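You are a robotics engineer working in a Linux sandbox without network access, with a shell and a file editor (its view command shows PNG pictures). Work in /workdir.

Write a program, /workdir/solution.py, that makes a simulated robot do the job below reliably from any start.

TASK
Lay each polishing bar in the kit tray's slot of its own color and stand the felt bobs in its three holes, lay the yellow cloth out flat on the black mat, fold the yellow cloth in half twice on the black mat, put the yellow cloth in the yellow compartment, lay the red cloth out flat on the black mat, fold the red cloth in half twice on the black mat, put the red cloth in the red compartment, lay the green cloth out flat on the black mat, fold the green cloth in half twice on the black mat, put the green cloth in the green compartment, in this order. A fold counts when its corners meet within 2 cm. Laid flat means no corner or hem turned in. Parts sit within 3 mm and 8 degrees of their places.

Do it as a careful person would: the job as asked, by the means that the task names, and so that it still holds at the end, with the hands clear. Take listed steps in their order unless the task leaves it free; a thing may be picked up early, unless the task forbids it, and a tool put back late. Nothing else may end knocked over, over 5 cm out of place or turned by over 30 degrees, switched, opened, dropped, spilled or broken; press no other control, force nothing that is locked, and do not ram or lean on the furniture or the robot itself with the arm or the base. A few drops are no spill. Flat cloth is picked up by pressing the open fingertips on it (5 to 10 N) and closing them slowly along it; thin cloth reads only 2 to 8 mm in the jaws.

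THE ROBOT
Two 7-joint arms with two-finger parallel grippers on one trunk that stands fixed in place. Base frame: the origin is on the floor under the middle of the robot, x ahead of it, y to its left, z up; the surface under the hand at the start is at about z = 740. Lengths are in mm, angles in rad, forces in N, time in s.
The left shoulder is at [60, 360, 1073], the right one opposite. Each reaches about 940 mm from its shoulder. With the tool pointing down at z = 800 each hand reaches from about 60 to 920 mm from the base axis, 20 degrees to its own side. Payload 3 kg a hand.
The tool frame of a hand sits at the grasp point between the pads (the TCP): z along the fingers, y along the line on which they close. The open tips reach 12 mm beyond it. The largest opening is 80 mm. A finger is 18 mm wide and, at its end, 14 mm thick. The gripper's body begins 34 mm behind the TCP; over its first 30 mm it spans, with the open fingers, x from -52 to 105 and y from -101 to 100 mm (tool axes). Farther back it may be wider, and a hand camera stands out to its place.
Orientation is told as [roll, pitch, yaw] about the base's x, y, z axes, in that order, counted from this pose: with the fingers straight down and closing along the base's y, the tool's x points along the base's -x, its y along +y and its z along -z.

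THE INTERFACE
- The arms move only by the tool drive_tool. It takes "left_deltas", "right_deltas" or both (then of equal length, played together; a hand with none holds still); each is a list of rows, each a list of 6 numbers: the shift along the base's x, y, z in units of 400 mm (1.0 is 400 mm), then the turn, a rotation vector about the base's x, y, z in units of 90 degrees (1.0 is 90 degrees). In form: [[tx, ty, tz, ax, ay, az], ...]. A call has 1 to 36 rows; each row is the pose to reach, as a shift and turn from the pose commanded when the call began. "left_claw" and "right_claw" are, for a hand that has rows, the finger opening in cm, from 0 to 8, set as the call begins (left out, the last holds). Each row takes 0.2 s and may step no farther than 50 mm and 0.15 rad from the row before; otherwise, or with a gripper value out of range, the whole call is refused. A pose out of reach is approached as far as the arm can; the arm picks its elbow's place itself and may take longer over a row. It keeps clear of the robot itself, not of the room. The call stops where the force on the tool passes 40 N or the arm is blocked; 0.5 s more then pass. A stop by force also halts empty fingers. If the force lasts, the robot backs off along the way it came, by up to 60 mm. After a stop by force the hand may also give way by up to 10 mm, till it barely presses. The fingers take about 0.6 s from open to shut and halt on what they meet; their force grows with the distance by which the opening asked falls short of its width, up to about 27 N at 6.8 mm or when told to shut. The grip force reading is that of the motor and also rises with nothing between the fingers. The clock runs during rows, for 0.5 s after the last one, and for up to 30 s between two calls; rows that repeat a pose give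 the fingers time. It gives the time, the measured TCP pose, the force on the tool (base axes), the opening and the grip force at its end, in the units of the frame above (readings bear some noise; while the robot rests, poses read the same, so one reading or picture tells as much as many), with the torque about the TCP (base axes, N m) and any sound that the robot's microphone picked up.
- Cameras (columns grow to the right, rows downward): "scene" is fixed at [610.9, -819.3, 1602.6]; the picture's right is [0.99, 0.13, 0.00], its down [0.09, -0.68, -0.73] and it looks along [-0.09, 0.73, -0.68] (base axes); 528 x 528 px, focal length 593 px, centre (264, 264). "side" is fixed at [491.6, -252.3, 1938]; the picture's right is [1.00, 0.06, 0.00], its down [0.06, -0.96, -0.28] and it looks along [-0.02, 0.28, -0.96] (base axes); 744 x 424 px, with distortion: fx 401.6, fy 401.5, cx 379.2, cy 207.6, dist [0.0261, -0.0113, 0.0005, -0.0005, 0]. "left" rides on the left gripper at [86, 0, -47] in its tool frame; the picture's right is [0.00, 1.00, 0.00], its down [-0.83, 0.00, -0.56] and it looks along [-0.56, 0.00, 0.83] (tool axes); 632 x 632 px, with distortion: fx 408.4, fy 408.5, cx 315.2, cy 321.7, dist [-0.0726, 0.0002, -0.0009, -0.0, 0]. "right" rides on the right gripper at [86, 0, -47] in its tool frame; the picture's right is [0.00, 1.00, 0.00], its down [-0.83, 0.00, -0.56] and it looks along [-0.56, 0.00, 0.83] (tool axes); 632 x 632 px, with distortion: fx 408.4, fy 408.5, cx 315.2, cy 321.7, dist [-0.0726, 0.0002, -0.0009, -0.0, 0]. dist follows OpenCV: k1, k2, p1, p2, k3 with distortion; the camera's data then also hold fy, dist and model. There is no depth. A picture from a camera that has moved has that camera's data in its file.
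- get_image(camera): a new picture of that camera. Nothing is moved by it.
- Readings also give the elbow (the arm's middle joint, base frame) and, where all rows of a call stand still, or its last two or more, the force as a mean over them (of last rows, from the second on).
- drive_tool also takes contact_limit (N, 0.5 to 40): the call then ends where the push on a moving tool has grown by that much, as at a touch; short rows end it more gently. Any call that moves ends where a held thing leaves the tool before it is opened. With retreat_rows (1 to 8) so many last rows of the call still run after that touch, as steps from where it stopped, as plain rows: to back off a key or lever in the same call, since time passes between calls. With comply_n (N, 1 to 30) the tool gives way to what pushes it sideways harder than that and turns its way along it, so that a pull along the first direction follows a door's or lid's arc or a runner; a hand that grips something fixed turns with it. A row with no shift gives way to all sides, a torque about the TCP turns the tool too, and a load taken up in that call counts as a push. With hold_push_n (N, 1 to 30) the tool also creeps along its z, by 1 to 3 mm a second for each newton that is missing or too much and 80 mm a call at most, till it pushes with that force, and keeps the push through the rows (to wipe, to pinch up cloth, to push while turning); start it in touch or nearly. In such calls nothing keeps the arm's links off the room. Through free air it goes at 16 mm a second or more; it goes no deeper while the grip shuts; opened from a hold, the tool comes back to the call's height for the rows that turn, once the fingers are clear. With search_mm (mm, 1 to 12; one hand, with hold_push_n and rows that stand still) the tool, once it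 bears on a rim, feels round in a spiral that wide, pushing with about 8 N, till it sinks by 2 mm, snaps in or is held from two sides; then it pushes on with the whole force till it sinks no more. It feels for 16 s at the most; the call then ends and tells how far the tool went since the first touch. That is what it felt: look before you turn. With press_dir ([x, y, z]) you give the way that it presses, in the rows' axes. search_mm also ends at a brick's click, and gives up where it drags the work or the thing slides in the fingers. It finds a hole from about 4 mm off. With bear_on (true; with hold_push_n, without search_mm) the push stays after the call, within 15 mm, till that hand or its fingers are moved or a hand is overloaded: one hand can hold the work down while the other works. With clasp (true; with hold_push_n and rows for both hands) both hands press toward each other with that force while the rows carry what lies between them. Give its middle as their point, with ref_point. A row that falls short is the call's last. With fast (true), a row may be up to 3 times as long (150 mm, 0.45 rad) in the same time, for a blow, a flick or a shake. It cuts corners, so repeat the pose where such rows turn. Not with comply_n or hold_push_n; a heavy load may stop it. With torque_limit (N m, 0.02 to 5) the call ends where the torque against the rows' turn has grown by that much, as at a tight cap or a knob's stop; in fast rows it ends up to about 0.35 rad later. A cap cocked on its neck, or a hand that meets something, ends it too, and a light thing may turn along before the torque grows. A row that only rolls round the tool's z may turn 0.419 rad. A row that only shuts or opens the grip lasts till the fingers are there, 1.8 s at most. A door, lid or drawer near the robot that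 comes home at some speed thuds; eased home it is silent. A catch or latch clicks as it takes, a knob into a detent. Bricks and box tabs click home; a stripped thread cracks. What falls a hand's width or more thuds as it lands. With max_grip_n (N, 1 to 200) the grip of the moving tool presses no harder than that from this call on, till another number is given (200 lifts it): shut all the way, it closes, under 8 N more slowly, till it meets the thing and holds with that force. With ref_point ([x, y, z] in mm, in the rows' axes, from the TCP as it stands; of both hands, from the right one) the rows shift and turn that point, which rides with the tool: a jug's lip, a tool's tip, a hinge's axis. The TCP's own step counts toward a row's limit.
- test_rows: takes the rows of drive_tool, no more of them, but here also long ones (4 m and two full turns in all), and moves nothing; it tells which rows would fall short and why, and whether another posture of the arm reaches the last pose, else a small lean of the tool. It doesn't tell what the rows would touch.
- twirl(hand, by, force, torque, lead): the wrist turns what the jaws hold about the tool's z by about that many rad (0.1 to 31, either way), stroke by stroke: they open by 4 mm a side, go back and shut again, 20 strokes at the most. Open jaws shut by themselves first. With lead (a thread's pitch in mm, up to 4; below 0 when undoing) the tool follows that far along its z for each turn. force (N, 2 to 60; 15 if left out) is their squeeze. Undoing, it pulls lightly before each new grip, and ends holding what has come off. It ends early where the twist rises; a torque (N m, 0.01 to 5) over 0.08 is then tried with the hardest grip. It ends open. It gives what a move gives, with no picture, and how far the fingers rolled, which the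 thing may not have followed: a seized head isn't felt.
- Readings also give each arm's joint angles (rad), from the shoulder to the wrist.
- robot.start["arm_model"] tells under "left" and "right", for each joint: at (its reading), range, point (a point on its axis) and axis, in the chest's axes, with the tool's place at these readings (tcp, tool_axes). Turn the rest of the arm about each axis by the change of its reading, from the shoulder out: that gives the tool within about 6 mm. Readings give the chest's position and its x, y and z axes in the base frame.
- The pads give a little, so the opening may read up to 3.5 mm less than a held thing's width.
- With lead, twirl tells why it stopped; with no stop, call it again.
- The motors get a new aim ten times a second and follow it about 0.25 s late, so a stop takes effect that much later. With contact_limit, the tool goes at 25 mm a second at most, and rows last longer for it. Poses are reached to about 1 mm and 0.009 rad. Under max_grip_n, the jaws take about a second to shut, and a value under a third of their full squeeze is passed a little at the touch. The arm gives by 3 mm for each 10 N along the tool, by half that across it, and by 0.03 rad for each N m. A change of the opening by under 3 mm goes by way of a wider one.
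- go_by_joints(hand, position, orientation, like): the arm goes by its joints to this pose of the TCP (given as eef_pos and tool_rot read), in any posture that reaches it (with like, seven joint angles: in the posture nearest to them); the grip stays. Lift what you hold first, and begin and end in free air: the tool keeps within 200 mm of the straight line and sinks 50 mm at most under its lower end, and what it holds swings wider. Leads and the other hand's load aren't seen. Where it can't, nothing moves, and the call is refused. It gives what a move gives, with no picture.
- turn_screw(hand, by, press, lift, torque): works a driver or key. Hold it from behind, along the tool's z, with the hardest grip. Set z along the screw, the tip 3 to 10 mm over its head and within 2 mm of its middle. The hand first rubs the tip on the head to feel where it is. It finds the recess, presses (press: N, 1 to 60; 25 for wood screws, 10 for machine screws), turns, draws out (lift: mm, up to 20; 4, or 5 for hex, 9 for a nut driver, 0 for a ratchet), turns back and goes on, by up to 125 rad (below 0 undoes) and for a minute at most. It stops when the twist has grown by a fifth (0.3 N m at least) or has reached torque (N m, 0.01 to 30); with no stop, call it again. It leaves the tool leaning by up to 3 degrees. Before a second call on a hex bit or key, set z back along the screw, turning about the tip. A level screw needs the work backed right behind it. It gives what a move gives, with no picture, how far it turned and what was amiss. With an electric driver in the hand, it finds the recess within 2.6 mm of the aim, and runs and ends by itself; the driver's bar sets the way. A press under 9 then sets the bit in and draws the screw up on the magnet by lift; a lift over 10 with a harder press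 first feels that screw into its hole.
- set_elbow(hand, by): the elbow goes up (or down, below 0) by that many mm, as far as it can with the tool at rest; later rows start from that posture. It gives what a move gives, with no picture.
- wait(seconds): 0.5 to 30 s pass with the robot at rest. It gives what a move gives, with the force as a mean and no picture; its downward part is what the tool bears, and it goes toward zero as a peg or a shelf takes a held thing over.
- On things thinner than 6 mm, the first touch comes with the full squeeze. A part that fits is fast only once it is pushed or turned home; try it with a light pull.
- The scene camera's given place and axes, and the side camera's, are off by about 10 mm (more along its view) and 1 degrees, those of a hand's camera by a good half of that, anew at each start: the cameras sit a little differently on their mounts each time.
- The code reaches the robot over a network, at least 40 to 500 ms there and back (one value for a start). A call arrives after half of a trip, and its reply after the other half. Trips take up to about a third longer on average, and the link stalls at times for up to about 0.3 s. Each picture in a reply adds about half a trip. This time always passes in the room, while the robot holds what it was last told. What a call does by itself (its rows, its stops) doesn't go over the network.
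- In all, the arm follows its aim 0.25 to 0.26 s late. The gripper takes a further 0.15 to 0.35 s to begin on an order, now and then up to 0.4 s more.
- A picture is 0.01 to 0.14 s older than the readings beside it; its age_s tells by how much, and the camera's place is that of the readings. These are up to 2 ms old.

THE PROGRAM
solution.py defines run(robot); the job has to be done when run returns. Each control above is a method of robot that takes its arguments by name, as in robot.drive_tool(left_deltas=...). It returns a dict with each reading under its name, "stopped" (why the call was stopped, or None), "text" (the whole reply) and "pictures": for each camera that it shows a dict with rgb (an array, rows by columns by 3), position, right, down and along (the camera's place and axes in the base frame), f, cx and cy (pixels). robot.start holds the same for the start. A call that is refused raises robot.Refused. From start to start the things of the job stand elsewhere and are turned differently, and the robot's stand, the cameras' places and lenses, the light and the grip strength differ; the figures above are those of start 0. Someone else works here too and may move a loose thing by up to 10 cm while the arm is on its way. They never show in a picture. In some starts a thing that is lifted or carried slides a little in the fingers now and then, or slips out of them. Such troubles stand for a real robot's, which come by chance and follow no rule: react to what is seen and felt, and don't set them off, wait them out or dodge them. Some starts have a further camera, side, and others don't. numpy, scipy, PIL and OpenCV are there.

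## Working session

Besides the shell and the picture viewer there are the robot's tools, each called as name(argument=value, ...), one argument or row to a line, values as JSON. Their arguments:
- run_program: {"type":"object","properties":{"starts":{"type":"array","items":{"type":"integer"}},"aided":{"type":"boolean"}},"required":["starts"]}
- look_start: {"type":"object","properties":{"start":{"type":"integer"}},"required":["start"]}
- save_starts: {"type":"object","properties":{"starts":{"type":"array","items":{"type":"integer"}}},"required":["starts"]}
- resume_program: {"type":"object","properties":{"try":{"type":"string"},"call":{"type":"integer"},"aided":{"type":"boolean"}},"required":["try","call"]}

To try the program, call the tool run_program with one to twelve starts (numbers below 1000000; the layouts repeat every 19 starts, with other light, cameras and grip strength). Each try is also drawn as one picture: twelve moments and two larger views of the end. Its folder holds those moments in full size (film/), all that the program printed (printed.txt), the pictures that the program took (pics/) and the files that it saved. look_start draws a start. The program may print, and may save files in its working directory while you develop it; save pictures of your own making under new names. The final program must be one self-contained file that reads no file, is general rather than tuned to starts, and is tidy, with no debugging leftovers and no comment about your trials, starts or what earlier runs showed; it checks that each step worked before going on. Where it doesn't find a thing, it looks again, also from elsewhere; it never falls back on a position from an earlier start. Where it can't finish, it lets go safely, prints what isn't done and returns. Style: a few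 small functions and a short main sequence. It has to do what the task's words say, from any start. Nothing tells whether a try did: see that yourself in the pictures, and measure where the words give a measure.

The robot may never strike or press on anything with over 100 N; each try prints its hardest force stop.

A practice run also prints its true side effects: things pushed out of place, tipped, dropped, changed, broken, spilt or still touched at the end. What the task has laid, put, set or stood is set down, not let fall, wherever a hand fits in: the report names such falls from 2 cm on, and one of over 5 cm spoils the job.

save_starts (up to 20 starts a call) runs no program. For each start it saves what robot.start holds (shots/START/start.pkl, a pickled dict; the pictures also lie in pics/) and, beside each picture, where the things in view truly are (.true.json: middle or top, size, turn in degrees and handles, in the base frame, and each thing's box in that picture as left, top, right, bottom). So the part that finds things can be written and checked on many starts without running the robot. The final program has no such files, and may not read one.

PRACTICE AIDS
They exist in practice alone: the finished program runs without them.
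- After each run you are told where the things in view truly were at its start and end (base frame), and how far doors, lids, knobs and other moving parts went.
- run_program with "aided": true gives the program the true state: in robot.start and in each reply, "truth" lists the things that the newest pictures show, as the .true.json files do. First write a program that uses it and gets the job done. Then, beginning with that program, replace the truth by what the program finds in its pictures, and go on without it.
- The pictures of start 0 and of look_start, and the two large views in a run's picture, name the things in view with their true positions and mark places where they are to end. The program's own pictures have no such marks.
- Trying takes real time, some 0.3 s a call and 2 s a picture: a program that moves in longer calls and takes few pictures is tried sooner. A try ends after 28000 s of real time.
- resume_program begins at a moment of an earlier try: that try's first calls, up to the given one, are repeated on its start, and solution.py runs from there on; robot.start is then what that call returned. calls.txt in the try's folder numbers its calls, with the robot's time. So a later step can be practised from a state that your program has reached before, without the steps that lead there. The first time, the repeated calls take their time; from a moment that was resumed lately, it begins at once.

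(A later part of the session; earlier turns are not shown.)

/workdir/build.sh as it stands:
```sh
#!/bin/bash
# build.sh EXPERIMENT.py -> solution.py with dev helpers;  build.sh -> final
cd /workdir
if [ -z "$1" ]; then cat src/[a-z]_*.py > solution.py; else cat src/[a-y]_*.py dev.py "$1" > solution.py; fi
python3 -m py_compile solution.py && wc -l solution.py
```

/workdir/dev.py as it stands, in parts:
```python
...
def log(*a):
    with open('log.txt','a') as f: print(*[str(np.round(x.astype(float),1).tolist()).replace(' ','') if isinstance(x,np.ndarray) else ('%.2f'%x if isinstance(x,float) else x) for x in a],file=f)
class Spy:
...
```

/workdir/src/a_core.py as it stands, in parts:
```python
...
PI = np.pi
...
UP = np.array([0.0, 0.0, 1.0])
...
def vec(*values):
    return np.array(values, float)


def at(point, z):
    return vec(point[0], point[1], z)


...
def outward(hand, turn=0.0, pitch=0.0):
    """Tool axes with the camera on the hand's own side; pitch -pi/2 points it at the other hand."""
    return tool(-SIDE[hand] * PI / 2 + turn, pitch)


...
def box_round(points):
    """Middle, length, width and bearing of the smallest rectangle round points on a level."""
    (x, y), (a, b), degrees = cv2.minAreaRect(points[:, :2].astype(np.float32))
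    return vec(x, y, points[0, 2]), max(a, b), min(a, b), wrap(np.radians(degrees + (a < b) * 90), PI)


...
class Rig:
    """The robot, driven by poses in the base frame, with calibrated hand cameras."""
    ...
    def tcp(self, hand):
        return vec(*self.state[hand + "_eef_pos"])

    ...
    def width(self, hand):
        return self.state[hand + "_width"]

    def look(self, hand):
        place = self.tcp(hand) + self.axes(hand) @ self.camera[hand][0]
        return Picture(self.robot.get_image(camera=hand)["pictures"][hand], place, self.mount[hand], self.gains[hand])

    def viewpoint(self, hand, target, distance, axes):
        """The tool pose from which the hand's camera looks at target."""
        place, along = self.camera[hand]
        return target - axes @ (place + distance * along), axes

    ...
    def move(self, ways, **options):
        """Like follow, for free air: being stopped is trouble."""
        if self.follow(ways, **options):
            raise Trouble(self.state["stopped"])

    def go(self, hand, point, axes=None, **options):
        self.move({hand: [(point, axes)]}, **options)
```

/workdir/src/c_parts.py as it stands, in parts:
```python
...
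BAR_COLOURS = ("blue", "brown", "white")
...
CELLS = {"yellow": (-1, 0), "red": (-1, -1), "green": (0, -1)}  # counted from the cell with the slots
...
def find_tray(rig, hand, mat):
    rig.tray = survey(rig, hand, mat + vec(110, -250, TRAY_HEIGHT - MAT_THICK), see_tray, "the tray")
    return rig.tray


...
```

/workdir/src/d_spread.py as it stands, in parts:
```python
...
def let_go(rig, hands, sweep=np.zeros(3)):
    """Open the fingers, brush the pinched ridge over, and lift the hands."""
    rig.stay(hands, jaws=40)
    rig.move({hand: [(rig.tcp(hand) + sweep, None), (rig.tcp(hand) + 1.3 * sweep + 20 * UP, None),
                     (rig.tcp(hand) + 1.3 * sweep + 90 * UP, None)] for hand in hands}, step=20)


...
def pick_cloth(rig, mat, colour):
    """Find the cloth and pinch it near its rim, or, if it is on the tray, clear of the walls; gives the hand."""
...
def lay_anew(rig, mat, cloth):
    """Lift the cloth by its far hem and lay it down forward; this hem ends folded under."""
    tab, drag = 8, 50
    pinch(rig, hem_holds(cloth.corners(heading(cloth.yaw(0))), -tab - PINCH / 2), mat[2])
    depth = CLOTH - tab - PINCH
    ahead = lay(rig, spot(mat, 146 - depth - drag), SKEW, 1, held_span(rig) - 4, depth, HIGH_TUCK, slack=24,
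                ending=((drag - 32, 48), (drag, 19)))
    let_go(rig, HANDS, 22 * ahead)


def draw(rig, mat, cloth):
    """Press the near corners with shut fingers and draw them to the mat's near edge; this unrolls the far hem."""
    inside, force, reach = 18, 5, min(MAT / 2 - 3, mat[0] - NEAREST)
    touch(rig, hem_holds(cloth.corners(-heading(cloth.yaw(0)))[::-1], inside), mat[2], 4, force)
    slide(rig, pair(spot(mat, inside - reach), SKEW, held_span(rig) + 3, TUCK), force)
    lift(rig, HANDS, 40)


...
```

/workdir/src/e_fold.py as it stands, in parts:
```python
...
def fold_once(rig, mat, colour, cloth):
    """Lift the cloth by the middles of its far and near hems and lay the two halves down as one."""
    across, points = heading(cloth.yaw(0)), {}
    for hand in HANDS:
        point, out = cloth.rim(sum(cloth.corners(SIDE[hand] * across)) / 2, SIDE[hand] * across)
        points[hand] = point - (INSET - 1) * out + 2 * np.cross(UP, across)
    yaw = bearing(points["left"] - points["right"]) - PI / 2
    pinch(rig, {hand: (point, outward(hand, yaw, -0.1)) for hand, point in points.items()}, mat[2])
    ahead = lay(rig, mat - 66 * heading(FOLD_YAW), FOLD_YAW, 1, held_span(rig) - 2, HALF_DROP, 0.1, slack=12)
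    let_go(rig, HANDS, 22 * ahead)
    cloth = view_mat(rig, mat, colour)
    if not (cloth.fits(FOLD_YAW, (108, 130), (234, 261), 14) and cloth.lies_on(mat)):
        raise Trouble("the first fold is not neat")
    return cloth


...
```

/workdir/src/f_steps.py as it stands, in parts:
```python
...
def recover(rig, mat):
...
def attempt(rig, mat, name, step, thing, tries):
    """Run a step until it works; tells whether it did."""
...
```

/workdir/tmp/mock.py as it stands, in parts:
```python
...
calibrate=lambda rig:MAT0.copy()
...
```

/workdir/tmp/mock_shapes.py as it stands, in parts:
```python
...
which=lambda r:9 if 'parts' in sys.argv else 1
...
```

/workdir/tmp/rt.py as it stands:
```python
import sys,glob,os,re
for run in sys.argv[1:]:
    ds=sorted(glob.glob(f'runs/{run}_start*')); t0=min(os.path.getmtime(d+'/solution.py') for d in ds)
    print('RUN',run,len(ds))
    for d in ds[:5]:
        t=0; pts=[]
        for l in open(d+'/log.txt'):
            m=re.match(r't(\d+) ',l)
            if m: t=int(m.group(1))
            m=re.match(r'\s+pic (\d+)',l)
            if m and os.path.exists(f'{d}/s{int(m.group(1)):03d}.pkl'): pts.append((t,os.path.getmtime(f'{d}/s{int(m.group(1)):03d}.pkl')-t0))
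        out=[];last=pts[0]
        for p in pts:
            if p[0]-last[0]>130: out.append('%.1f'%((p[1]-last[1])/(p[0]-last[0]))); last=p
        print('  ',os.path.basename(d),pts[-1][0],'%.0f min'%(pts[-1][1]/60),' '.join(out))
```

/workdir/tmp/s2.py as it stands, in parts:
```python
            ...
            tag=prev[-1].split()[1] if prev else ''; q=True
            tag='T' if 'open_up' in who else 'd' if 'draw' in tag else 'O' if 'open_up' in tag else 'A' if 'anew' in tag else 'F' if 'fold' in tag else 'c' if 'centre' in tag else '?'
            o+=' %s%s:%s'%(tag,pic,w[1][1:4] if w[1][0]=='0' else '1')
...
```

View /workdir/tmp/m.png

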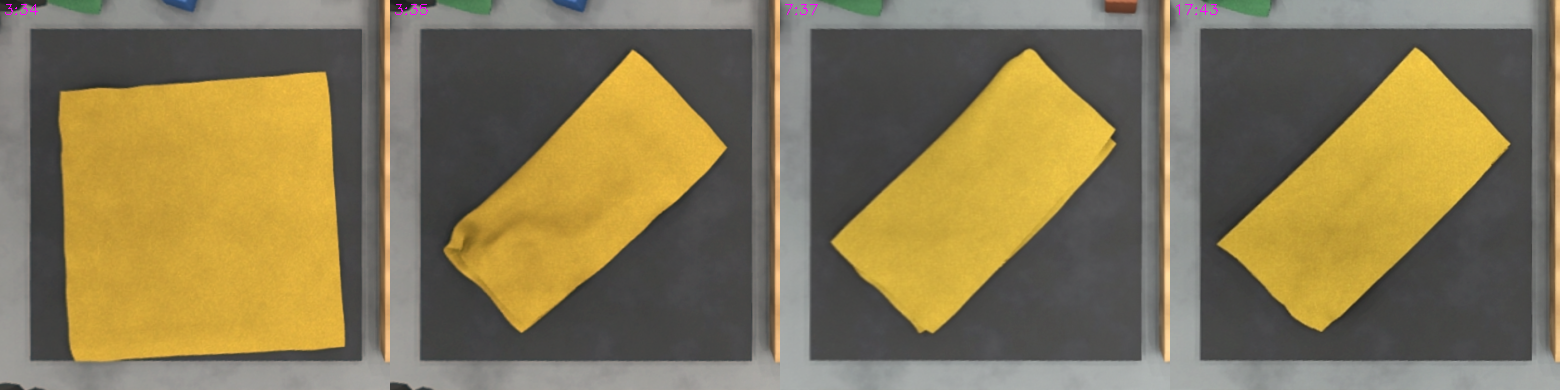

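```bash
cd /workdir && sed -i 's/(108, 130), (234, 261), 14/(113, 130), (234, 261), 14/' src/e_fold.py && sed -i 's|min(MAT / 2 - 3, mat\[0\] - NEAREST)|min(MAT / 2 - 7, mat[0] - NEAREST)|; s|spot(mat, 146 - depth - drag)|spot(mat, MAT / 2 - depth - drag)|' src/d_spread.py && cat > exp/e14.py <<'E'
class Stop(BaseException): pass
CAP=800
_dt=Spy.drive_tool
def _dt2(s,**kw):
    if s.last['t']>CAP: raise Stop()
    return _dt(s,**kw)
Spy.drive_tool=_dt2
_peek=peek
def peek(rig,tag,x=None):
    if tag in('C',): rig.look('right')
    elif tag=='HANG': log('HANGW',rig.width('right')); rig.look('right')
    elif tag=='STOWED':
        if x: log('STOWED %.3f'%x.share,*box_round(x.edge))
        rig.go('right',*rig.viewpoint('right',x.middle+vec(-40,-40,0) if x else rig.tcp('right')-300*UP,200,outward('right',-PI/4,0.1)),rest=1); rig.look('right')
    elif tag=='PACKET': _peek(rig,tag,x)
def run(robot):
    global BACK
    robot=Spy(robot); rig=Rig(robot); w=which(robot); log('layout',w)
    try:
        mat=calibrate(rig); log('mat',mat); n=w
        if w in(9,11,2):
            for c in BAR_COLOURS: log('DONE',c,attempt(rig,mat,c,lay_bar,c,4))
            for k in range(3): log('DONE',k,attempt(rig,mat,k,stand_bob,k,4))
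        else: find_tray(rig,'right',mat)
        if w in(1,3):
            pick_cloth(rig,mat,'yellow'); to=rig.tray.floors['yellow']+(vec(-10,-60,0) if w==1 else vec(70,0,0))
            rig.move({'left':[(at(rig.tcp('left'),1080),None),(at(to,1080),outward('left')),(at(to,850),None)]},ease=True); let_go(rig,['left']); recover(rig,mat)
        for c in (('red','green') if w in(5,8,15) else ('green','red') if w in(17,) else CELLS):
            for k in range(4):
                if rig.state['t']>CAP-230: raise Stop()
                BACK=(8,4)[n%2]; n+=1
                log('VARIANT',c,BACK)
                ok=attempt(rig,mat,c,pack_cloth,c,1)
                if ok: break
            log('DONE',c,ok)
            if not ok: break
    except Stop: log('CAP')
    except Exception: log(traceback.format_exc())
E
./build.sh exp/e14.py && cat tmp/mock_shapes.py && ./py tmp/mock.py; grep -v "^t[0-9]\|  pic" /tmp/mock/log.txt | head -70
```

```text
1340 solution.py
def shape_in(name,shape,w=2.):
    f=globals()[name]
    def g(rig,*a,**k):
        rig.robot._r.w=w; L=globals()['let_go']
        def lg(*a,**k): L(*a,**k); SH[0]=shape()
        globals()['let_go']=lg
        try: return f(rig,*a,**k)
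        finally: globals()['let_go']=L
    g.__name__=name; globals()[name]=g
shape_in('lay_flat',lambda:(0.1,243,243)); shape_in('fold_once',lambda:(FOLD_YAW,126,243)); shape_in('fold_again',lambda:(0,123,126)); shape_in('put_away',lambda:(0,123,126),6.)
coloured=lambda rgb,c:np.ones(rgb.shape[:2])
which=lambda r:9 if 'parts' in sys.argv else 1
CAP=1e9
_pa=patches
def patches(m,least=20):
    if least!=1200: return _pa(m,least)
    m=np.zeros(m.shape,bool); m[200:304,244:256]=1; m[200:248,232:268]=1; return [m]
_sags=sags
sags=lambda *a:_sags(*a) and False
NV=[0]
def lies_on(s,m): NV[0]+=1; return NV[0]>1
Cloth.lies_on=lies_on
yellow: done
red: done
green: done
layout 1
mat [480.0,130.0,742.4]
PINCH 48.00 [('l', 2.0, 2.0)]
VARIANT yellow 4
PINCH 48.00 [('l', 2.0, 2.0)]
TIP [0.0,0.0,-298.0]
TIP [0.0,0.0,-298.0]
LEN 298.00
CLOTH 1.000 [480.0,130.0,744.4] 242.67 242.67 0.10
PINCH 48.00 [('l', 2.0, 2.0)]
TAUT 208.00 238.00 True
CLOTH 1.000 [480.0,130.0,744.4] 242.67 242.67 0.10
PINCH 48.00 [('l', 2.0, 2.0), ('r', 2.0, 2.0)]
TAUT 208.53 232.53 True
CLOTH 1.000 [480.0,130.0,744.4] 242.67 242.67 0.10
CLOTH 1.000 [480.0,130.0,744.4] 242.67 242.67 0.10
   blunt [10.0,10.0,10.0,10.0]
   BL 9.99 132.00
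   QUAD [242.0,242.0,242.0,242.0] diag 342.23 342.23 stray 1.04
   blunt [10.0,10.0,10.0,10.0]
PINCH 48.00 [('l', 2.0, 2.0), ('r', 2.0, 2.0)]
TAUT 208.53 232.53 True
CLOTH 1.000 [480.0,130.0,744.4] 242.67 242.67 0.10
CLOTH 1.000 [480.0,130.0,744.4] 242.67 242.67 0.10
   blunt [10.0,10.0,10.0,10.0]
   BL 9.99 132.00
   QUAD [242.0,242.0,242.0,242.0] diag 342.23 342.23 stray 1.04
   blunt [10.0,10.0,10.0,10.0]
FLAT!
PINCH 48.00 [('l', 2.0, 2.0), ('r', 2.0, 2.0)]
TAUT 213.99 225.99 True
CLOTH 0.520 [480.0,130.0,744.4] 241.83 125.87 -0.79
   QUAD [125.9,241.8,125.9,241.8] diag 272.62 272.62 stray 0.73
BARED 17.00 0.00 17.00
PINCH 48.00 [('l', 2.0, 2.0), ('r', 2.0, 2.0)]
UNDER 1.00
CLOTH 0.260 [480.0,130.0,744.4] 124.00 122.00 -1.57
   PACKET 0.260 124.00 122.00
CLAMP 6.00
HANGW 6.00
STOWED 0.677 [426.5,-122.5,752.0] 199.00 199.00 0.00
DONE yellow True
VARIANT red 8
PINCH 48.00 [('l', 2.0, 2.0)]
TIP [0.0,0.0,-298.0]
TIP [0.0,0.0,-298.0]
LEN 298.00
CLOTH 1.000 [480.0,130.0,744.4] 242.67 242.67 0.10
PINCH 48.00 [('l', 2.0, 2.0)]
TAUT 208.00 238.00 True
CLOTH 1.000 [480.0,130.0,744.4] 242.67 242.67 0.10
PINCH 48.00 [('l', 2.0, 2.0), ('r', 2.0, 2.0)]
TAUT 208.53 232.53 True
CLOTH 1.000 [480.0,130.0,744.4] 242.67 242.67 0.10
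CLOTH 1.000 [480.0,130.0,744.4] 242.67 242.67 0.10
   blunt [10.0,10.0,10.0,10.0]
   BL 9.99 132.00
   QUAD [242.0,242.0,242.0,242.0] diag 342.23 342.23 stray 1.04
   blunt [10.0,10.0,10.0,10.0]
FLAT!
PINCH 48.00 [('l', 2.0, 2.0), ('r', 2.0, 2.0)]
TAUT 213.99 225.99 True
CLOTH 0.520 [480.0,130.0,744.4] 241.83 125.87 -0.79
   QUAD [125.9,241.8,125.9,241.8] diag 272.62 272.62 stray 0.73
BARED 17.00 0.00 17.00
PINCH 48.00 [('l', 2.0, 2.0), ('r', 2.0, 2.0)]
UNDER 1.00
CLOTH 0.260 [480.0,130.0,744.4] 124.00 122.00 -1.57
   PACKET 0.260 124.00 122.00
CLAMP 6.00solution.py:1308: UserWarning: Gimbal lock detected. Setting third angle to zero since it is not possible to uniquely determine all angles.
```

run_program(
  starts=[19,20,22,24,45,46,34,36,47,30,21,23],
  aided=true,
)

```text
start 19: the program ran to its end; ended at 644 s after 282 calls; force stops 0; side effects: none; picture: runs/024_start19/film.png
truly, at the start (base frame, mm): felt bob middle [728.0, -94.0, 772.0], turned -62.0 degrees; felt bob middle [747.0, -129.0, 772.0], turned -62.0 degrees; felt bob middle [766.0, -164.0, 772.0], turned -62.0 degrees; white polishing bar middle [732.0, 63.0, 752.0], turned -96.0 degrees; brown polishing bar middle [690.0, 1.0, 752.0], turned -97.0 degrees; blue polishing bar middle [714.0, 141.0, 752.0], turned -94.0 degrees; yellow cloth middle [429.0, 384.0, 755.0]; black mat top [480.0, 130.0, 743.0], turned -90.0 degrees; yellow compartment top [427.0, -122.0, 746.0], turned -90.0 degrees; red cloth middle [602.0, 380.0, 753.0]; red compartment top [427.0, -288.0, 746.0], turned -90.0 degrees; green cloth middle [716.0, 237.0, 755.0]; green compartment top [593.0, -288.0, 746.0], turned -90.0 degrees; polishing kit tray middle [510.0, -205.0, 757.0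], turned -90.0 degrees; narrow drilled block middle [747.0, -129.0, 751.0], turned -62.0 degrees
truly, at the end (base frame, mm): felt bob middle [728.0, -94.0, 772.0], turned -62.0 degrees; felt bob middle [747.0, -129.0, 772.0], turned -62.0 degrees; felt bob middle [766.0, -164.0, 772.0], turned -62.0 degrees; white polishing bar middle [732.0, 63.0, 752.0], turned -96.0 degrees; brown polishing bar middle [733.0, -10.0, 752.0], turned -111.0 degrees; blue polishing bar middle [714.0, 141.0, 752.0], turned -94.0 degrees; yellow cloth middle [418.0, -128.0, 755.0]; black mat top [480.0, 130.0, 743.0], turned -90.0 degrees; yellow compartment top [427.0, -122.0, 746.0], turned -90.0 degrees; red cloth middle [602.0, 380.0, 753.0]; red compartment top [427.0, -288.0, 746.0], turned -90.0 degrees; green cloth middle [718.0, 237.0, 755.0]; green compartment top [593.0, -288.0, 746.0], turned -90.0 degrees; polishing kit tray middle [510.0, -205.0, 757.0], turned -90.0 degrees; red poppet middle [560.0, -489.0, 765.0], turned -90.0 degrees; cream impeller middle [385.0, -550.0, 746.0], turned -76.0 degrees
yellow: the first fold is not neat
yellow: done

start 20: the program ran to its end; ended at 801 s after 421 calls; force stops 1, the hardest at 40 N; side effects: pk red is still touched; picture: runs/024_start20/film.png
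truly, at the start (base frame, mm): felt bob middle [761.0, -102.0, 772.0], turned -120.0 degrees; felt bob middle [741.0, -137.0, 772.0], turned -120.0 degrees; felt bob middle [721.0, -172.0, 772.0], turned -120.0 degrees; white polishing bar middle [714.0, 56.0, 752.0], turned -87.0 degrees; brown polishing bar middle [690.0, -2.0, 752.0], turned -92.0 degrees; blue polishing bar middle [722.0, 137.0, 752.0], turned -81.0 degrees; yellow cloth middle [430.0, 384.0, 755.0]; black mat top [480.0, 130.0, 743.0], turned -90.0 degrees; yellow compartment top [427.0, -122.0, 746.0], turned -90.0 degrees; red cloth middle [602.0, 380.0, 753.0]; red compartment top [427.0, -288.0, 746.0], turned -90.0 degrees; green cloth middle [716.0, 236.0, 755.0]; green compartment top [593.0, -288.0, 746.0], turned -90.0 degrees; narrow drilled block middle [741.0, -137.0, 751.0], turned -120.0 degrees; polishing kit tray middle [510.0, -205.0, 757.0], turned -90.0 degrees
truly, at the end (base frame, mm): felt bob middle [761.0, -102.0, 772.0], turned -120.0 degrees; felt bob middle [741.0, -137.0, 772.0], turned -120.0 degrees; felt bob middle [721.0, -172.0, 772.0], turned -120.0 degrees; white polishing bar middle [739.0, 60.0, 752.0], turned -83.0 degrees; brown polishing bar middle [690.0, -2.0, 752.0], turned -92.0 degrees; blue polishing bar middle [722.0, 137.0, 752.0], turned -81.0 degrees; yellow cloth middle [414.0, -133.0, 757.0]; black mat top [480.0, 130.0, 743.0], turned -90.0 degrees; yellow compartment top [427.0, -122.0, 746.0], turned -90.0 degrees; red cloth middle [479.0, 133.0, 745.0]; red compartment top [427.0, -288.0, 746.0], turned -90.0 degrees; green cloth middle [716.0, 237.0, 755.0]; green compartment top [593.0, -288.0, 746.0], turned -90.0 degrees; polishing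 kit tray middle [510.0, -205.0, 757.0], turned -90.0 degrees; narrow drilled block middle [741.0, -137.0, 751.0], turned -120.0 degrees
yellow: done

start 22: the program ran to its end; ended at 741 s after 354 calls; force stops 1, the hardest at 40 N; side effects: none; picture: runs/024_start22/film.png
truly, at the start (base frame, mm): felt bob middle [727.0, -129.0, 772.0], turned -59.0 degrees; felt bob middle [748.0, -164.0, 772.0], turned -59.0 degrees; felt bob middle [768.0, -198.0, 772.0], turned -59.0 degrees; white polishing bar middle [680.0, 59.0, 752.0], turned -82.0 degrees; brown polishing bar middle [712.0, 6.0, 752.0], turned -87.0 degrees; blue polishing bar middle [692.0, 133.0, 752.0], turned -108.0 degrees; yellow cloth middle [429.0, 384.0, 755.0]; black mat top [480.0, 130.0, 743.0], turned -90.0 degrees; yellow compartment top [427.0, -122.0, 746.0], turned -90.0 degrees; red cloth middle [602.0, 380.0, 753.0]; red compartment top [427.0, -288.0, 746.0], turned -90.0 degrees; green cloth middle [716.0, 237.0, 755.0]; green compartment top [593.0, -288.0, 746.0], turned -90.0 degrees; polishing kit tray middle [510.0, -205.0, 757.0], turned -90.0 degrees; narrow drilled block middle [748.0, -164.0, 751.0], turned -59.0 degrees
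truly, at the end (base frame, mm): felt bob middle [727.0, -129.0, 772.0], turned -59.0 degrees; felt bob middle [748.0, -164.0, 772.0], turned -59.0 degrees; felt bob middle [768.0, -198.0, 772.0], turned -59.0 degrees; white polishing bar middle [727.0, 74.0, 752.0], turned -69.0 degrees; brown polishing bar middle [740.0, 2.0, 752.0], turned -94.0 degrees; blue polishing bar middle [692.0, 133.0, 752.0], turned -108.0 degrees; yellow cloth middle [415.0, 386.0, 754.0]; black mat top [480.0, 130.0, 743.0], turned -90.0 degrees; yellow compartment top [427.0, -122.0, 746.0], turned -90.0 degrees; red cloth middle [425.0, -290.0, 752.0]; red compartment top [427.0, -288.0, 746.0], turned -90.0 degrees; green cloth middle [480.0, 125.0, 745.0]; green compartment top [593.0, -288.0, 746.0], turned -90.0 degrees; red poppet middle [560.0, -489.0, 765.0], turned -90.0 degrees; hose tail middle [560.0, -545.0, 776.0], turned -90.0 degrees; cream impeller middle [467.0, -550.0, 746.0], turned -68.0 degrees
red: the cloth does not lie flat
red: done
green: the first fold is not neat

start 24: the program ran to its end; ended at 667 s after 359 calls; force stops 1, the hardest at 40 N; side effects: none; picture: runs/024_start24/film.png
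truly, at the start (base frame, mm): felt bob middle [762.0, -82.0, 772.0], turned -62.0 degrees; felt bob middle [781.0, -117.0, 772.0], turned -62.0 degrees; felt bob middle [800.0, -152.0, 772.0], turned -62.0 degrees; white polishing bar middle [717.0, 60.0, 752.0], turned -82.0 degrees; brown polishing bar middle [701.0, 3.0, 752.0], turned -83.0 degrees; blue polishing bar middle [699.0, 124.0, 752.0], turned -73.0 degrees; yellow cloth middle [430.0, 384.0, 755.0]; black mat top [480.0, 130.0, 743.0], turned -90.0 degrees; yellow compartment top [427.0, -122.0, 746.0], turned -90.0 degrees; red cloth middle [602.0, 380.0, 753.0]; red compartment top [427.0, -288.0, 746.0], turned -90.0 degrees; green cloth middle [716.0, 236.0, 755.0]; green compartment top [593.0, -288.0, 746.0], turned -90.0 degrees; cream impeller middle [385.0, -550.0, 746.0], turned -76.0 degrees; cream impeller middle [467.0, -550.0, 746.0], turned -68.0 degrees; cream impeller middle [385.0, -635.0, 746.0], turned -90.0 degrees
truly, at the end (base frame, mm): felt bob middle [762.0, -82.0, 772.0], turned -62.0 degrees; felt bob middle [781.0, -117.0, 772.0], turned -62.0 degrees; felt bob middle [800.0, -152.0, 772.0], turned -62.0 degrees; white polishing bar middle [738.0, 65.0, 752.0], turned -77.0 degrees; brown polishing bar middle [701.0, 3.0, 752.0], turned -83.0 degrees; blue polishing bar middle [699.0, 124.0, 752.0], turned -73.0 degrees; yellow cloth middle [410.0, -115.0, 757.0]; black mat top [480.0, 130.0, 743.0], turned -90.0 degrees; yellow compartment top [427.0, -122.0, 746.0], turned -90.0 degrees; red cloth middle [422.0, -291.0, 751.0]; red compartment top [427.0, -288.0, 746.0], turned -90.0 degrees; green cloth middle [717.0, 237.0, 755.0]; green compartment top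 [593.0, -288.0, 746.0], turned -90.0 degrees; cream impeller middle [385.0, -550.0, 746.0], turned -76.0 degrees; red poppet middle [560.0, -489.0, 765.0], turned -90.0 degrees; polishing kit tray middle [510.0, -205.0, 757.0], turned -90.0 degrees
yellow: done
red: done

start 45: the program ran to its end; ended at 626 s after 348 calls; force stops 4, the hardest at 40 N; side effects: none; picture: runs/024_start45/film.png
truly, at the start (base frame, mm): felt bob middle [746.0, -133.0, 772.0], turned -85.0 degrees; felt bob middle [749.0, -172.0, 772.0], turned -85.0 degrees; felt bob middle [753.0, -212.0, 772.0], turned -85.0 degrees; white polishing bar middle [707.0, 58.0, 752.0], turned -77.0 degrees; brown polishing bar middle [690.0, -2.0, 752.0], turned -92.0 degrees; blue polishing bar middle [738.0, 131.0, 752.0], turned -76.0 degrees; yellow cloth middle [429.0, 384.0, 755.0]; black mat top [480.0, 130.0, 743.0], turned -90.0 degrees; yellow compartment top [427.0, -122.0, 746.0], turned -90.0 degrees; red cloth middle [602.0, 380.0, 753.0]; red compartment top [427.0, -288.0, 746.0], turned -90.0 degrees; green cloth middle [716.0, 237.0, 755.0]; green compartment top [593.0, -288.0, 746.0], turned -90.0 degrees; polishing kit tray middle [510.0, -205.0, 757.0], turned -90.0 degrees; narrow drilled block middle [749.0, -172.0, 751.0], turned -85.0 degrees
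truly, at the end (base frame, mm): felt bob middle [746.0, -133.0, 772.0], turned -85.0 degrees; felt bob middle [749.0, -172.0, 772.0], turned -85.0 degrees; felt bob middle [753.0, -212.0, 772.0], turned -85.0 degrees; white polishing bar middle [733.0, 66.0, 752.0], turned -69.0 degrees; brown polishing bar middle [690.0, -2.0, 752.0], turned -92.0 degrees; blue polishing bar middle [738.0, 131.0, 752.0], turned -76.0 degrees; yellow cloth middle [414.0, -120.0, 753.0]; black mat top [480.0, 130.0, 743.0], turned -90.0 degrees; yellow compartment top [427.0, -122.0, 746.0], turned -90.0 degrees; red cloth middle [465.0, 124.0, 744.0]; red compartment top [427.0, -288.0, 746.0], turned -90.0 degrees; green cloth middle [716.0, 238.0, 755.0]; green compartment top [593.0, -288.0, 746.0], turned -90.0 degrees; red poppet middle [560.0, -489.0, 765.0], turned -90.0 degrees; hose tail middle [560.0, -545.0, 776.0], turned -90.0 degrees; cream impeller middle [467.0, -550.0, 746.0], turned -68.0 degrees
yellow: done
red: the hands do not get to the cloth

start 46: the program ran to its end; ended at 579 s after 309 calls; force stops 0; side effects: none; picture: runs/024_start46/film.png
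truly, at the start (base frame, mm): felt bob middle [761.0, -61.0, 772.0], turned -96.0 degrees; felt bob middle [757.0, -101.0, 772.0], turned -96.0 degrees; felt bob middle [753.0, -141.0, 772.0], turned -96.0 degrees; white polishing bar middle [721.0, 52.0, 752.0], turned -81.0 degrees; brown polishing bar middle [690.0, -2.0, 752.0], turned -92.0 degrees; blue polishing bar middle [709.0, 144.0, 752.0], turned -91.0 degrees; yellow cloth middle [429.0, 384.0, 755.0]; black mat top [480.0, 130.0, 743.0], turned -90.0 degrees; yellow compartment top [427.0, -122.0, 746.0], turned -90.0 degrees; red cloth middle [602.0, 380.0, 753.0]; red compartment top [427.0, -288.0, 746.0], turned -90.0 degrees; green cloth middle [716.0, 237.0, 755.0]; green compartment top [593.0, -288.0, 746.0], turned -90.0 degrees; polishing kit tray middle [510.0, -205.0, 757.0], turned -90.0 degrees; narrow drilled block middle [757.0, -101.0, 751.0], turned -96.0 degrees
truly, at the end (base frame, mm): felt bob middle [761.0, -61.0, 772.0], turned -96.0 degrees; felt bob middle [757.0, -101.0, 772.0], turned -96.0 degrees; felt bob middle [753.0, -141.0, 772.0], turned -96.0 degrees; white polishing bar middle [741.0, 54.0, 752.0], turned -81.0 degrees; brown polishing bar middle [690.0, -2.0, 752.0], turned -92.0 degrees; blue polishing bar middle [709.0, 144.0, 752.0], turned -91.0 degrees; yellow cloth middle [466.0, 123.0, 745.0]; black mat top [480.0, 130.0, 743.0], turned -90.0 degrees; yellow compartment top [427.0, -122.0, 746.0], turned -90.0 degrees; red cloth middle [602.0, 380.0, 753.0]; red compartment top [427.0, -288.0, 746.0], turned -90.0 degrees; green cloth middle [717.0, 237.0, 755.0]; green compartment top [593.0, -288.0, 746.0], turned -90.0 degrees; red poppet middle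 [560.0, -489.0, 765.0], turned -90.0 degrees; hose tail middle [560.0, -545.0, 776.0], turned -90.0 degrees; cream impeller middle [467.0, -550.0, 746.0], turned -68.0 degrees
yellow: no cloth hangs from the hand
yellow: the cloth does not lie flat

start 34: the program ran to its end; ended at 636 s after 352 calls; force stops 0; side effects: none; picture: runs/024_start34/film.png
truly, at the start (base frame, mm): felt bob middle [712.0, -91.0, 772.0], turned -108.0 degrees; felt bob middle [700.0, -129.0, 772.0], turned -108.0 degrees; felt bob middle [688.0, -167.0, 772.0], turned -108.0 degrees; white polishing bar middle [676.0, 103.0, 752.0], turned -84.0 degrees; brown polishing bar middle [640.0, 48.0, 752.0], turned -92.0 degrees; blue polishing bar middle [694.0, 154.0, 752.0], turned -88.0 degrees; yellow cloth middle [380.0, 434.0, 755.0]; black mat top [430.0, 180.0, 743.0], turned -90.0 degrees; yellow compartment top [377.0, -72.0, 746.0], turned -90.0 degrees; red cloth middle [552.0, 430.0, 753.0]; red compartment top [377.0, -238.0, 746.0], turned -90.0 degrees; green cloth middle [666.0, 286.0, 755.0]; green compartment top [543.0, -238.0, 746.0], turned -90.0 degrees; hose tail middle [510.0, -495.0, 776.0], turned -90.0 degrees; cream impeller middle [417.0, -500.0, 746.0], turned -68.0 degrees; cream impeller middle [417.0, -585.0, 746.0], turned -99.0 degrees
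truly, at the end (base frame, mm): felt bob middle [608.0, -74.0, 780.0], turned -110.0 degrees; felt bob middle [606.0, -125.0, 780.0], turned -153.0 degrees; felt bob middle [429.0, 180.0, 769.0], turned -104.0 degrees; white polishing bar middle [546.0, -20.0, 775.0], turned -90.0 degrees; brown polishing bar middle [544.0, -72.0, 775.0], turned -91.0 degrees; blue polishing bar middle [543.0, -124.0, 775.0], turned -91.0 degrees; yellow cloth middle [380.0, 434.0, 755.0]; black mat top [430.0, 180.0, 743.0], turned -90.0 degrees; yellow compartment top [379.0, -68.0, 746.0], turned -91.0 degrees; red cloth middle [552.0, 430.0, 753.0]; red compartment top [375.0, -234.0, 746.0], turned -91.0 degrees; green cloth middle [666.0, 286.0, 755.0]; green compartment top [541.0, -238.0, 746.0], turned -91.0 degrees; red poppet middle [510.0, -439.0, 765.0], turned -90.0 degrees; hose tail middle [510.0, -495.0, 776.0], turned -90.0 degrees; small drilled block middle [510.0, -465.0, 751.0], turned -90.0 degrees
blue: done
brown: the fingers missed the bar
brown: done
white: done
0: stopped in row 2 (right hand): the held thing left the tool; the commanded pose is now the measured one
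0: done
1: the fingers missed the bob on the mat
1: done
2: a felt bob is not in sight
2: the fingers missed the bob on the mat
2: the fingers missed the bob on the mat
2: a felt bob is not in sight

start 36: the program ran to its end; ended at 578 s after 306 calls; force stops 0; side effects: none; picture: runs/024_start36/film.png
truly, at the start (base frame, mm): felt bob middle [811.0, -42.0, 772.0], turned -106.0 degrees; felt bob middle [800.0, -81.0, 772.0], turned -106.0 degrees; felt bob middle [789.0, -119.0, 772.0], turned -106.0 degrees; white polishing bar middle [784.0, 114.0, 752.0], turned -91.0 degrees; brown polishing bar middle [789.0, 52.0, 752.0], turned -88.0 degrees; blue polishing bar middle [764.0, 173.0, 752.0], turned -109.0 degrees; yellow cloth middle [480.0, 434.0, 755.0]; black mat top [530.0, 180.0, 743.0], turned -90.0 degrees; yellow compartment top [477.0, -72.0, 746.0], turned -90.0 degrees; red cloth middle [652.0, 430.0, 753.0]; red compartment top [477.0, -238.0, 746.0], turned -90.0 degrees; green cloth middle [766.0, 286.0, 755.0]; green compartment top [643.0, -238.0, 746.0], turned -90.0 degrees; cream impeller middle [435.0, -585.0, 746.0], turned -90.0 degrees; cream impeller middle [435.0, -500.0, 746.0], turned -76.0 degrees; cream impeller middle [517.0, -585.0, 746.0], turned -99.0 degrees
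truly, at the end (base frame, mm): felt bob middle [811.0, -42.0, 772.0], turned -106.0 degrees; felt bob middle [800.0, -81.0, 772.0], turned -106.0 degrees; felt bob middle [789.0, -119.0, 772.0], turned -106.0 degrees; white polishing bar middle [784.0, 114.0, 752.0], turned -91.0 degrees; brown polishing bar middle [789.0, 52.0, 752.0], turned -88.0 degrees; blue polishing bar middle [764.0, 173.0, 752.0], turned -109.0 degrees; yellow cloth middle [479.0, -63.0, 755.0]; black mat top [530.0, 180.0, 743.0], turned -90.0 degrees; yellow compartment top [477.0, -72.0, 746.0], turned -90.0 degrees; red cloth middle [538.0, 184.0, 751.0]; red compartment top [477.0, -238.0, 746.0], turned -90.0 degrees; green cloth middle [766.0, 287.0, 755.0]; green compartment top [643.0, -238.0, 746.0], turned -90.0 degrees; cream impeller middle [435.0, -500.0, 746.0], turned -76.0 degrees; cream impeller middle [517.0, -500.0, 746.0], turned -68.0 degrees; red poppet middle [610.0, -439.0, 765.0], turned -90.0 degrees
yellow: done
red: the fingers missed the lower layer

start 47: the program ran to its end; ended at 616 s after 320 calls; force stops 0; side effects: none; picture: runs/024_start47/film.png
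truly, at the start (base frame, mm): felt bob middle [776.0, -63.0, 772.0], turned -120.0 degrees; felt bob middle [756.0, -98.0, 772.0], turned -120.0 degrees; felt bob middle [736.0, -132.0, 772.0], turned -120.0 degrees; white polishing bar middle [691.0, 50.0, 752.0], turned -83.0 degrees; brown polishing bar middle [690.0, -2.0, 752.0], turned -92.0 degrees; blue polishing bar middle [737.0, 112.0, 752.0], turned -79.0 degrees; yellow cloth middle [429.0, 384.0, 755.0]; black mat top [480.0, 130.0, 743.0], turned -90.0 degrees; yellow compartment top [427.0, -122.0, 746.0], turned -90.0 degrees; red cloth middle [602.0, 380.0, 753.0]; red compartment top [427.0, -288.0, 746.0], turned -90.0 degrees; green cloth middle [716.0, 237.0, 755.0]; green compartment top [593.0, -288.0, 746.0], turned -90.0 degrees; polishing kit tray middle [510.0, -205.0, 757.0], turned -90.0 degrees; narrow drilled block middle [756.0, -98.0, 751.0], turned -120.0 degrees
truly, at the end (base frame, mm): felt bob middle [776.0, -63.0, 772.0], turned -120.0 degrees; felt bob middle [756.0, -98.0, 772.0], turned -120.0 degrees; felt bob middle [736.0, -132.0, 772.0], turned -120.0 degrees; white polishing bar middle [738.0, 60.0, 752.0], turned -76.0 degrees; brown polishing bar middle [690.0, -2.0, 752.0], turned -92.0 degrees; blue polishing bar middle [737.0, 112.0, 752.0], turned -79.0 degrees; yellow cloth middle [417.0, 385.0, 754.0]; black mat top [480.0, 130.0, 743.0], turned -90.0 degrees; yellow compartment top [427.0, -122.0, 746.0], turned -90.0 degrees; red cloth middle [477.0, 127.0, 746.0]; red compartment top [427.0, -288.0, 746.0], turned -90.0 degrees; green cloth middle [716.0, 238.0, 755.0]; green compartment top [593.0, -288.0, 746.0], turned -90.0 degrees; red poppet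 middle [560.0, -489.0, 765.0], turned -90.0 degrees; hose tail middle [560.0, -545.0, 776.0], turned -90.0 degrees; cream impeller middle [467.0, -550.0, 746.0], turned -68.0 degrees
red: the second fold is not neat
red: the first fold is not neat

start 30: the program ran to its end; ended at 715 s after 339 calls; force stops 0; side effects: none; picture: runs/024_start30/film.png
truly, at the start (base frame, mm): felt bob middle [727.0, -145.0, 772.0], turned -94.0 degrees; felt bob middle [724.0, -184.0, 772.0], turned -94.0 degrees; felt bob middle [721.0, -224.0, 772.0], turned -94.0 degrees; white polishing bar middle [723.0, 64.0, 752.0], turned -84.0 degrees; brown polishing bar middle [712.0, 13.0, 752.0], turned -88.0 degrees; blue polishing bar middle [713.0, 138.0, 752.0], turned -93.0 degrees; yellow cloth middle [429.0, 384.0, 755.0]; black mat top [480.0, 130.0, 743.0], turned -90.0 degrees; yellow compartment top [427.0, -122.0, 746.0], turned -90.0 degrees; red cloth middle [602.0, 380.0, 753.0]; red compartment top [427.0, -288.0, 746.0], turned -90.0 degrees; green cloth middle [716.0, 237.0, 755.0]; green compartment top [593.0, -288.0, 746.0], turned -90.0 degrees; cream impeller middle [385.0, -550.0, 746.0], turned -76.0 degrees; cream impeller middle [467.0, -550.0, 746.0], turned -68.0 degrees; cream impeller middle [385.0, -635.0, 746.0], turned -90.0 degrees
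truly, at the end (base frame, mm): felt bob middle [660.0, -69.0, 780.0], turned -97.0 degrees; felt bob middle [659.0, -122.0, 780.0], turned -135.0 degrees; felt bob middle [657.0, -173.0, 780.0], turned -136.0 degrees; white polishing bar middle [597.0, -67.0, 775.0], turned -91.0 degrees; brown polishing bar middle [596.0, -119.0, 775.0], turned -91.0 degrees; blue polishing bar middle [595.0, -171.0, 775.0], turned -92.0 degrees; yellow cloth middle [418.0, -114.0, 753.0]; black mat top [480.0, 130.0, 743.0], turned -90.0 degrees; yellow compartment top [430.0, -115.0, 746.0], turned -91.0 degrees; red cloth middle [602.0, 380.0, 753.0]; red compartment top [425.0, -281.0, 746.0], turned -91.0 degrees; green cloth middle [716.0, 237.0, 755.0]; green compartment top [591.0, -285.0, 746.0], turned -91.0 degrees; polishing kit tray middle [510.0, -200.0, 757.0], turned -91.0 degrees; narrow drilled block middle [722.0, -183.0, 751.0], turned -95.0 degrees; red poppet middle [560.0, -489.0, 765.0], turned -90.0 degrees
blue: done
brown: done
white: done
0: done
1: done
2: done
yellow: done

start 21: the program ran to its end; ended at 667 s after 341 calls; force stops 4, the hardest at 40 N; side effects: none; picture: runs/024_start21/film.png
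truly, at the start (base frame, mm): felt bob middle [797.0, 0.0, 772.0], turned -66.0 degrees; felt bob middle [813.0, -37.0, 772.0], turned -66.0 degrees; felt bob middle [830.0, -73.0, 772.0], turned -66.0 degrees; white polishing bar middle [690.0, 58.0, 752.0], turned -87.0 degrees; brown polishing bar middle [701.0, 0.0, 752.0], turned -83.0 degrees; blue polishing bar middle [736.0, 131.0, 752.0], turned -77.0 degrees; yellow cloth middle [430.0, 384.0, 755.0]; black mat top [480.0, 130.0, 743.0], turned -90.0 degrees; yellow compartment top [427.0, -122.0, 746.0], turned -90.0 degrees; red cloth middle [602.0, 380.0, 753.0]; red compartment top [427.0, -288.0, 746.0], turned -90.0 degrees; green cloth middle [716.0, 236.0, 755.0]; green compartment top [593.0, -288.0, 746.0], turned -90.0 degrees; cream impeller middle [385.0, -550.0, 746.0], turned -76.0 degrees; cream impeller middle [467.0, -550.0, 746.0], turned -68.0 degrees; hose tail middle [560.0, -545.0, 776.0], turned -90.0 degrees
truly, at the end (base frame, mm): felt bob middle [797.0, 0.0, 772.0], turned -66.0 degrees; felt bob middle [813.0, -37.0, 772.0], turned -66.0 degrees; felt bob middle [830.0, -73.0, 772.0], turned -66.0 degrees; white polishing bar middle [691.0, 60.0, 752.0], turned -88.0 degrees; brown polishing bar middle [701.0, 0.0, 752.0], turned -83.0 degrees; blue polishing bar middle [736.0, 131.0, 752.0], turned -77.0 degrees; yellow cloth middle [404.0, -118.0, 757.0]; black mat top [480.0, 130.0, 743.0], turned -90.0 degrees; yellow compartment top [427.0, -122.0, 746.0], turned -90.0 degrees; red cloth middle [602.0, 380.0, 753.0]; red compartment top [427.0, -288.0, 746.0], turned -90.0 degrees; green cloth middle [716.0, 237.0, 755.0]; green compartment top [593.0, -288.0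, 746.0], turned -90.0 degrees; polishing kit tray middle [510.0, -205.0, 757.0], turned -90.0 degrees; red poppet middle [560.0, -489.0, 765.0], turned -90.0 degrees; small drilled block middle [560.0, -515.0, 751.0], turned -90.0 degrees
yellow: the cloth does not lie flat
yellow: done

start 23: the program ran to its end; ended at 742 s after 413 calls; force stops 1, the hardest at 40 N; side effects: none; picture: runs/024_start23/film.png
truly, at the start (base frame, mm): felt bob middle [762.0, -127.0, 772.0], turned -100.0 degrees; felt bob middle [755.0, -166.0, 772.0], turned -100.0 degrees; felt bob middle [748.0, -206.0, 772.0], turned -100.0 degrees; white polishing bar middle [693.0, 59.0, 752.0], turned -78.0 degrees; brown polishing bar middle [731.0, 0.0, 752.0], turned -95.0 degrees; blue polishing bar middle [741.0, 124.0, 752.0], turned -82.0 degrees; yellow cloth middle [429.0, 384.0, 755.0]; black mat top [480.0, 130.0, 743.0], turned -90.0 degrees; yellow compartment top [427.0, -122.0, 746.0], turned -90.0 degrees; red cloth middle [602.0, 380.0, 753.0]; red compartment top [427.0, -288.0, 746.0], turned -90.0 degrees; green cloth middle [716.0, 237.0, 755.0]; green compartment top [593.0, -288.0, 746.0], turned -90.0 degrees; cream impeller middle [385.0, -550.0, 746.0], turned -76.0 degrees; cream impeller middle [467.0, -550.0, 746.0], turned -68.0 degrees; cream impeller middle [385.0, -635.0, 746.0], turned -90.0 degrees
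truly, at the end (base frame, mm): felt bob middle [762.0, -127.0, 772.0], turned -100.0 degrees; felt bob middle [755.0, -166.0, 772.0], turned -100.0 degrees; felt bob middle [748.0, -206.0, 772.0], turned -100.0 degrees; white polishing bar middle [693.0, 59.0, 752.0], turned -78.0 degrees; brown polishing bar middle [732.0, -1.0, 752.0], turned -94.0 degrees; blue polishing bar middle [741.0, 124.0, 752.0], turned -82.0 degrees; yellow cloth middle [421.0, -117.0, 753.0]; black mat top [480.0, 130.0, 743.0], turned -90.0 degrees; yellow compartment top [427.0, -122.0, 746.0], turned -90.0 degrees; red cloth middle [460.0, 120.0, 744.0]; red compartment top [427.0, -288.0, 746.0], turned -90.0 degrees; green cloth middle [716.0, 238.0, 755.0]; green compartment top [593.0, -288.0, 746.0], turned -90.0 degrees; red poppet middle [560.0, -489.0, 765.0], turned -90.0 degrees; hose tail middle [560.0, -545.0, 776.0], turned -90.0 degrees; cream impeller middle [467.0, -550.0, 746.0], turned -68.0 degrees
yellow: done
red: the hands do not get to the cloth
```

```bash
cd /workdir && sed -i "s/tag='T' if 'open_up' in who/tag='T' if 'triangle' in who/" tmp/s2.py && python3 tmp/s2.py 024 19 20 22 24 45 46 36 47 30 21 23; python3 tmp/rt.py 024
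```

```text
19 
  t50 V yellow,8 L292 T18:.53 O19:.81 A20:.89 d21:1[10,13,10,12]Q[241,243,244,238]s4 FLAT!
       F22:.50Q[122,251,117,251]s15 !the first fold is not neat
  t286 V yellow,4 L312 T30:.47 O31:.96 A32:.89 d33:1[13,12,10,11]Q[243,244,243,242]s3 FLAT!
       F34:.50Q[120,247,120,245]s6 B36:17 U38:0.34 F39:.25 P129x123 CL42:3.20 H3.10 ST44:0.244 136x127 DONE yellow True
20 
  t42 V yellow,8 L227 L214 L213 L220 T27:.38 L286 T37:.58 O38:.76 A39:.85 d40:.98[10,12,10,12]Q[233,237,245,242]s8 A41:.88 d42:1[10,11,10,13]Q[241,244,244,241]s4 FLAT!
       F43:.52Q[125,247,121,249]s5 B45:12 B46:16 U48:0.00 F49:.23 P129x115 CL52:3.50 H3.50 ST54:0.239 128x126 DONE yellow True
  t553 V red,4 L243 L281 T66:.48 O67:.80 A68:.89 d69:1[13,10,13,11]Q[245,241,245,247]s6 FLAT!
       F70:.53Q[121,254,125,251]s11 B72:16
22 
  t45 V red,4 L291 T18:.48 O19:.53 !the cloth does not lie flat
  t162 V red,8 L292 T27:.52 O28:.85 A29:.87 d30:1[10,11,11,13]Q[246,248,245,240]s2 FLAT!
       F31:.52Q[122,243,124,249]s5 B33:16 U35:0.00 F36:.26 P133x128 CL39:6.00 H6.00 ST41:0.237 127x122 DONE red True
  t490 V green,4 L292 T53:.53 O54:.88 A55:.88 d56:1[12,13,11,10]Q[243,245,246,240]s4 FLAT!
       F57:.52Q[121,255,123,252]s14 !the first fold is not neat
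24 
  t40 V yellow,8 L283 T21:.51 O22:.90 A23:.87 d24:1[17,13,12,10]Q[241,245,245,241]s7 FLAT!
       F25:.51Q[123,247,123,247]s6 B27:16 U29:0.00 F30:.24 P130x129 CL33:6.40 H3.30 ST35:0.240 128x120 DONE yellow True
  t350 V red,4 L316 T44:.56 O45:.88 A46:.90 d47:1[10,12,9,11]Q[243,238,247,249]s4 FLAT!
       F48:.51Q[121,258,120,249]s11 B50:17 U52:0.00 F53:.25 P137x119 CL56:3.00 H3.00 ST58:0.278 141x134 DONE red True
45 
  t41 V yellow,8 L276 T18:.51 O19:.80 A20:.87 d21:.98[10,12,12,12]Q[233,235,244,246]s8 A22:.88 d23:1[15,11,11,12]Q[242,240,242,245]s4 FLAT!
       F24:.52Q[123,248,123,246]s9 B26:17 U28:0.00 F29:.25 P128x124 CL32:2.70 H2.60 ST34:0.265 134x127 DONE yellow True
  t388 V red,4 L253 L283 T55:.57 O56:.78 A57:.77 d58:1[11,12,11,10]Q[240,240,247,247]s5 FLAT!
       !the hands do not get to the cloth
46 
  t78 V yellow,4 !no cloth hangs from the hand
  t154 V yellow,8 L198 L178 L194 L192 T43:.25 L251 L282 T53:.54 O54:.75 A55:.79 d56:.98[12,11,10,15]Q[243,239,242,245]s20 A57:.79 d58:.99[14,9,9,12]Q[243,244,241,240]s18 A59:.85 d60:.99[12,10,11,9]Q[242,243,243,243]s18 !the cloth does not lie flat
36 
  t42 V yellow,8 L261 T18:.44 O19:.74 A20:.88 d21:.98[9,10,13,13]Q[238,238,247,240]s6 FLAT!
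       F22:.50Q[121,239,122,249]s7 B24:15 U26:0.00 F27:.25 P135x128 CL30:3.70 H3.60 ST32:0.231 134x115 DONE yellow True
  t337 V red,4 L294 T41:.49 O42:.79 A43:.91 d44:1[10,10,12,15]Q[247,243,246,246]s4 FLAT!
       F45:.52Q[123,248,123,252]s6 B47:17 U49:1.00 !the fingers missed the lower layer
47 
  t41 V red,4 L289 T18:.37 L289 T28:.49 O29:.83 A30:.85 d31:1[9,10,12,12]Q[247,244,242,244]s5 FLAT!
       F32:.52Q[119,250,125,250]s9 B34:21 U36:0.00 F37:.31 P150x135 !the second fold is not neat
  t374 V red,8 L296 T49:.51 O50:.97 A51:.89 d52:1[12,9,10,12]Q[244,246,247,244]s3 FLAT!
       F53:.54Q[116,270,141,247]s33 !the first fold is not neat
30 
  t325 V yellow,4 L267 T47:.38 L264 T54:.52 O55:.76 A56:.88 d57:1[12,14,11,13]Q[241,241,245,245]s7 FLAT!
       F58:.51Q[123,244,122,250]s8 B60:15 U62:0.00 F63:.25 P129x123 CL66:3.30 H3.10 ST68:0.251 135x130 DONE yellow True
21 
  t43 V yellow,8 L271 T18:.44 O19:.71 A20:.87 d21:1[18,12,17,12]Q[242,244,244,241]s9 A22:.89 d23:1[21,12,16,12]Q[243,245,244,242]s9 A24:.89 d25:1[25,11,16,14]Q[242,244,245,242]s10 !the cloth does not lie flat
  t366 V yellow,4 L304 T33:.49 O34:.83 A35:.83 d36:.99[12,12,8,11]Q[242,241,239,240]s4 FLAT!
       F37:.50Q[124,243,120,246]s6 B39:15 U41:0.00 F42:.26 P133x126 CL45:2.50 H2.60 ST47:0.241 144x117 DONE yellow True
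23 
  t41 V yellow,4 L288 T24:.35 L290 T34:.51 O35:.75 A36:.87 d37:.99[9,10,10,13]Q[241,235,242,246]s5 FLAT!
       F38:.50Q[121,242,120,246]s4 B40:16 U42:0.00 F43:.26 P142x122 CL46:5.80 H4.20 ST48:0.248 141x115 DONE yellow True
  t429 V red,8 L282 T60:.32 L304 T70:.55 O71:.82 A72:.79 d73:1[9,18,10,13]Q[226,243,250,250]s16 A74:.78 d75:1[9,15,9,13]Q[240,245,249,249]s4 FLAT!
       !the hands do not get to the cloth
RUN 024 12
   024_start19 643 30 min 3.2 2.3 3.0 2.4
   024_start20 793 38 min 3.1 3.0 2.4 2.9 2.6
   024_start21 667 31 min 3.2 2.3 2.8 2.4
   024_start22 733 34 min 3.1 2.8 2.6 2.9
   024_start23 715 35 min 3.4 3.0 2.9 3.4 2.1
```

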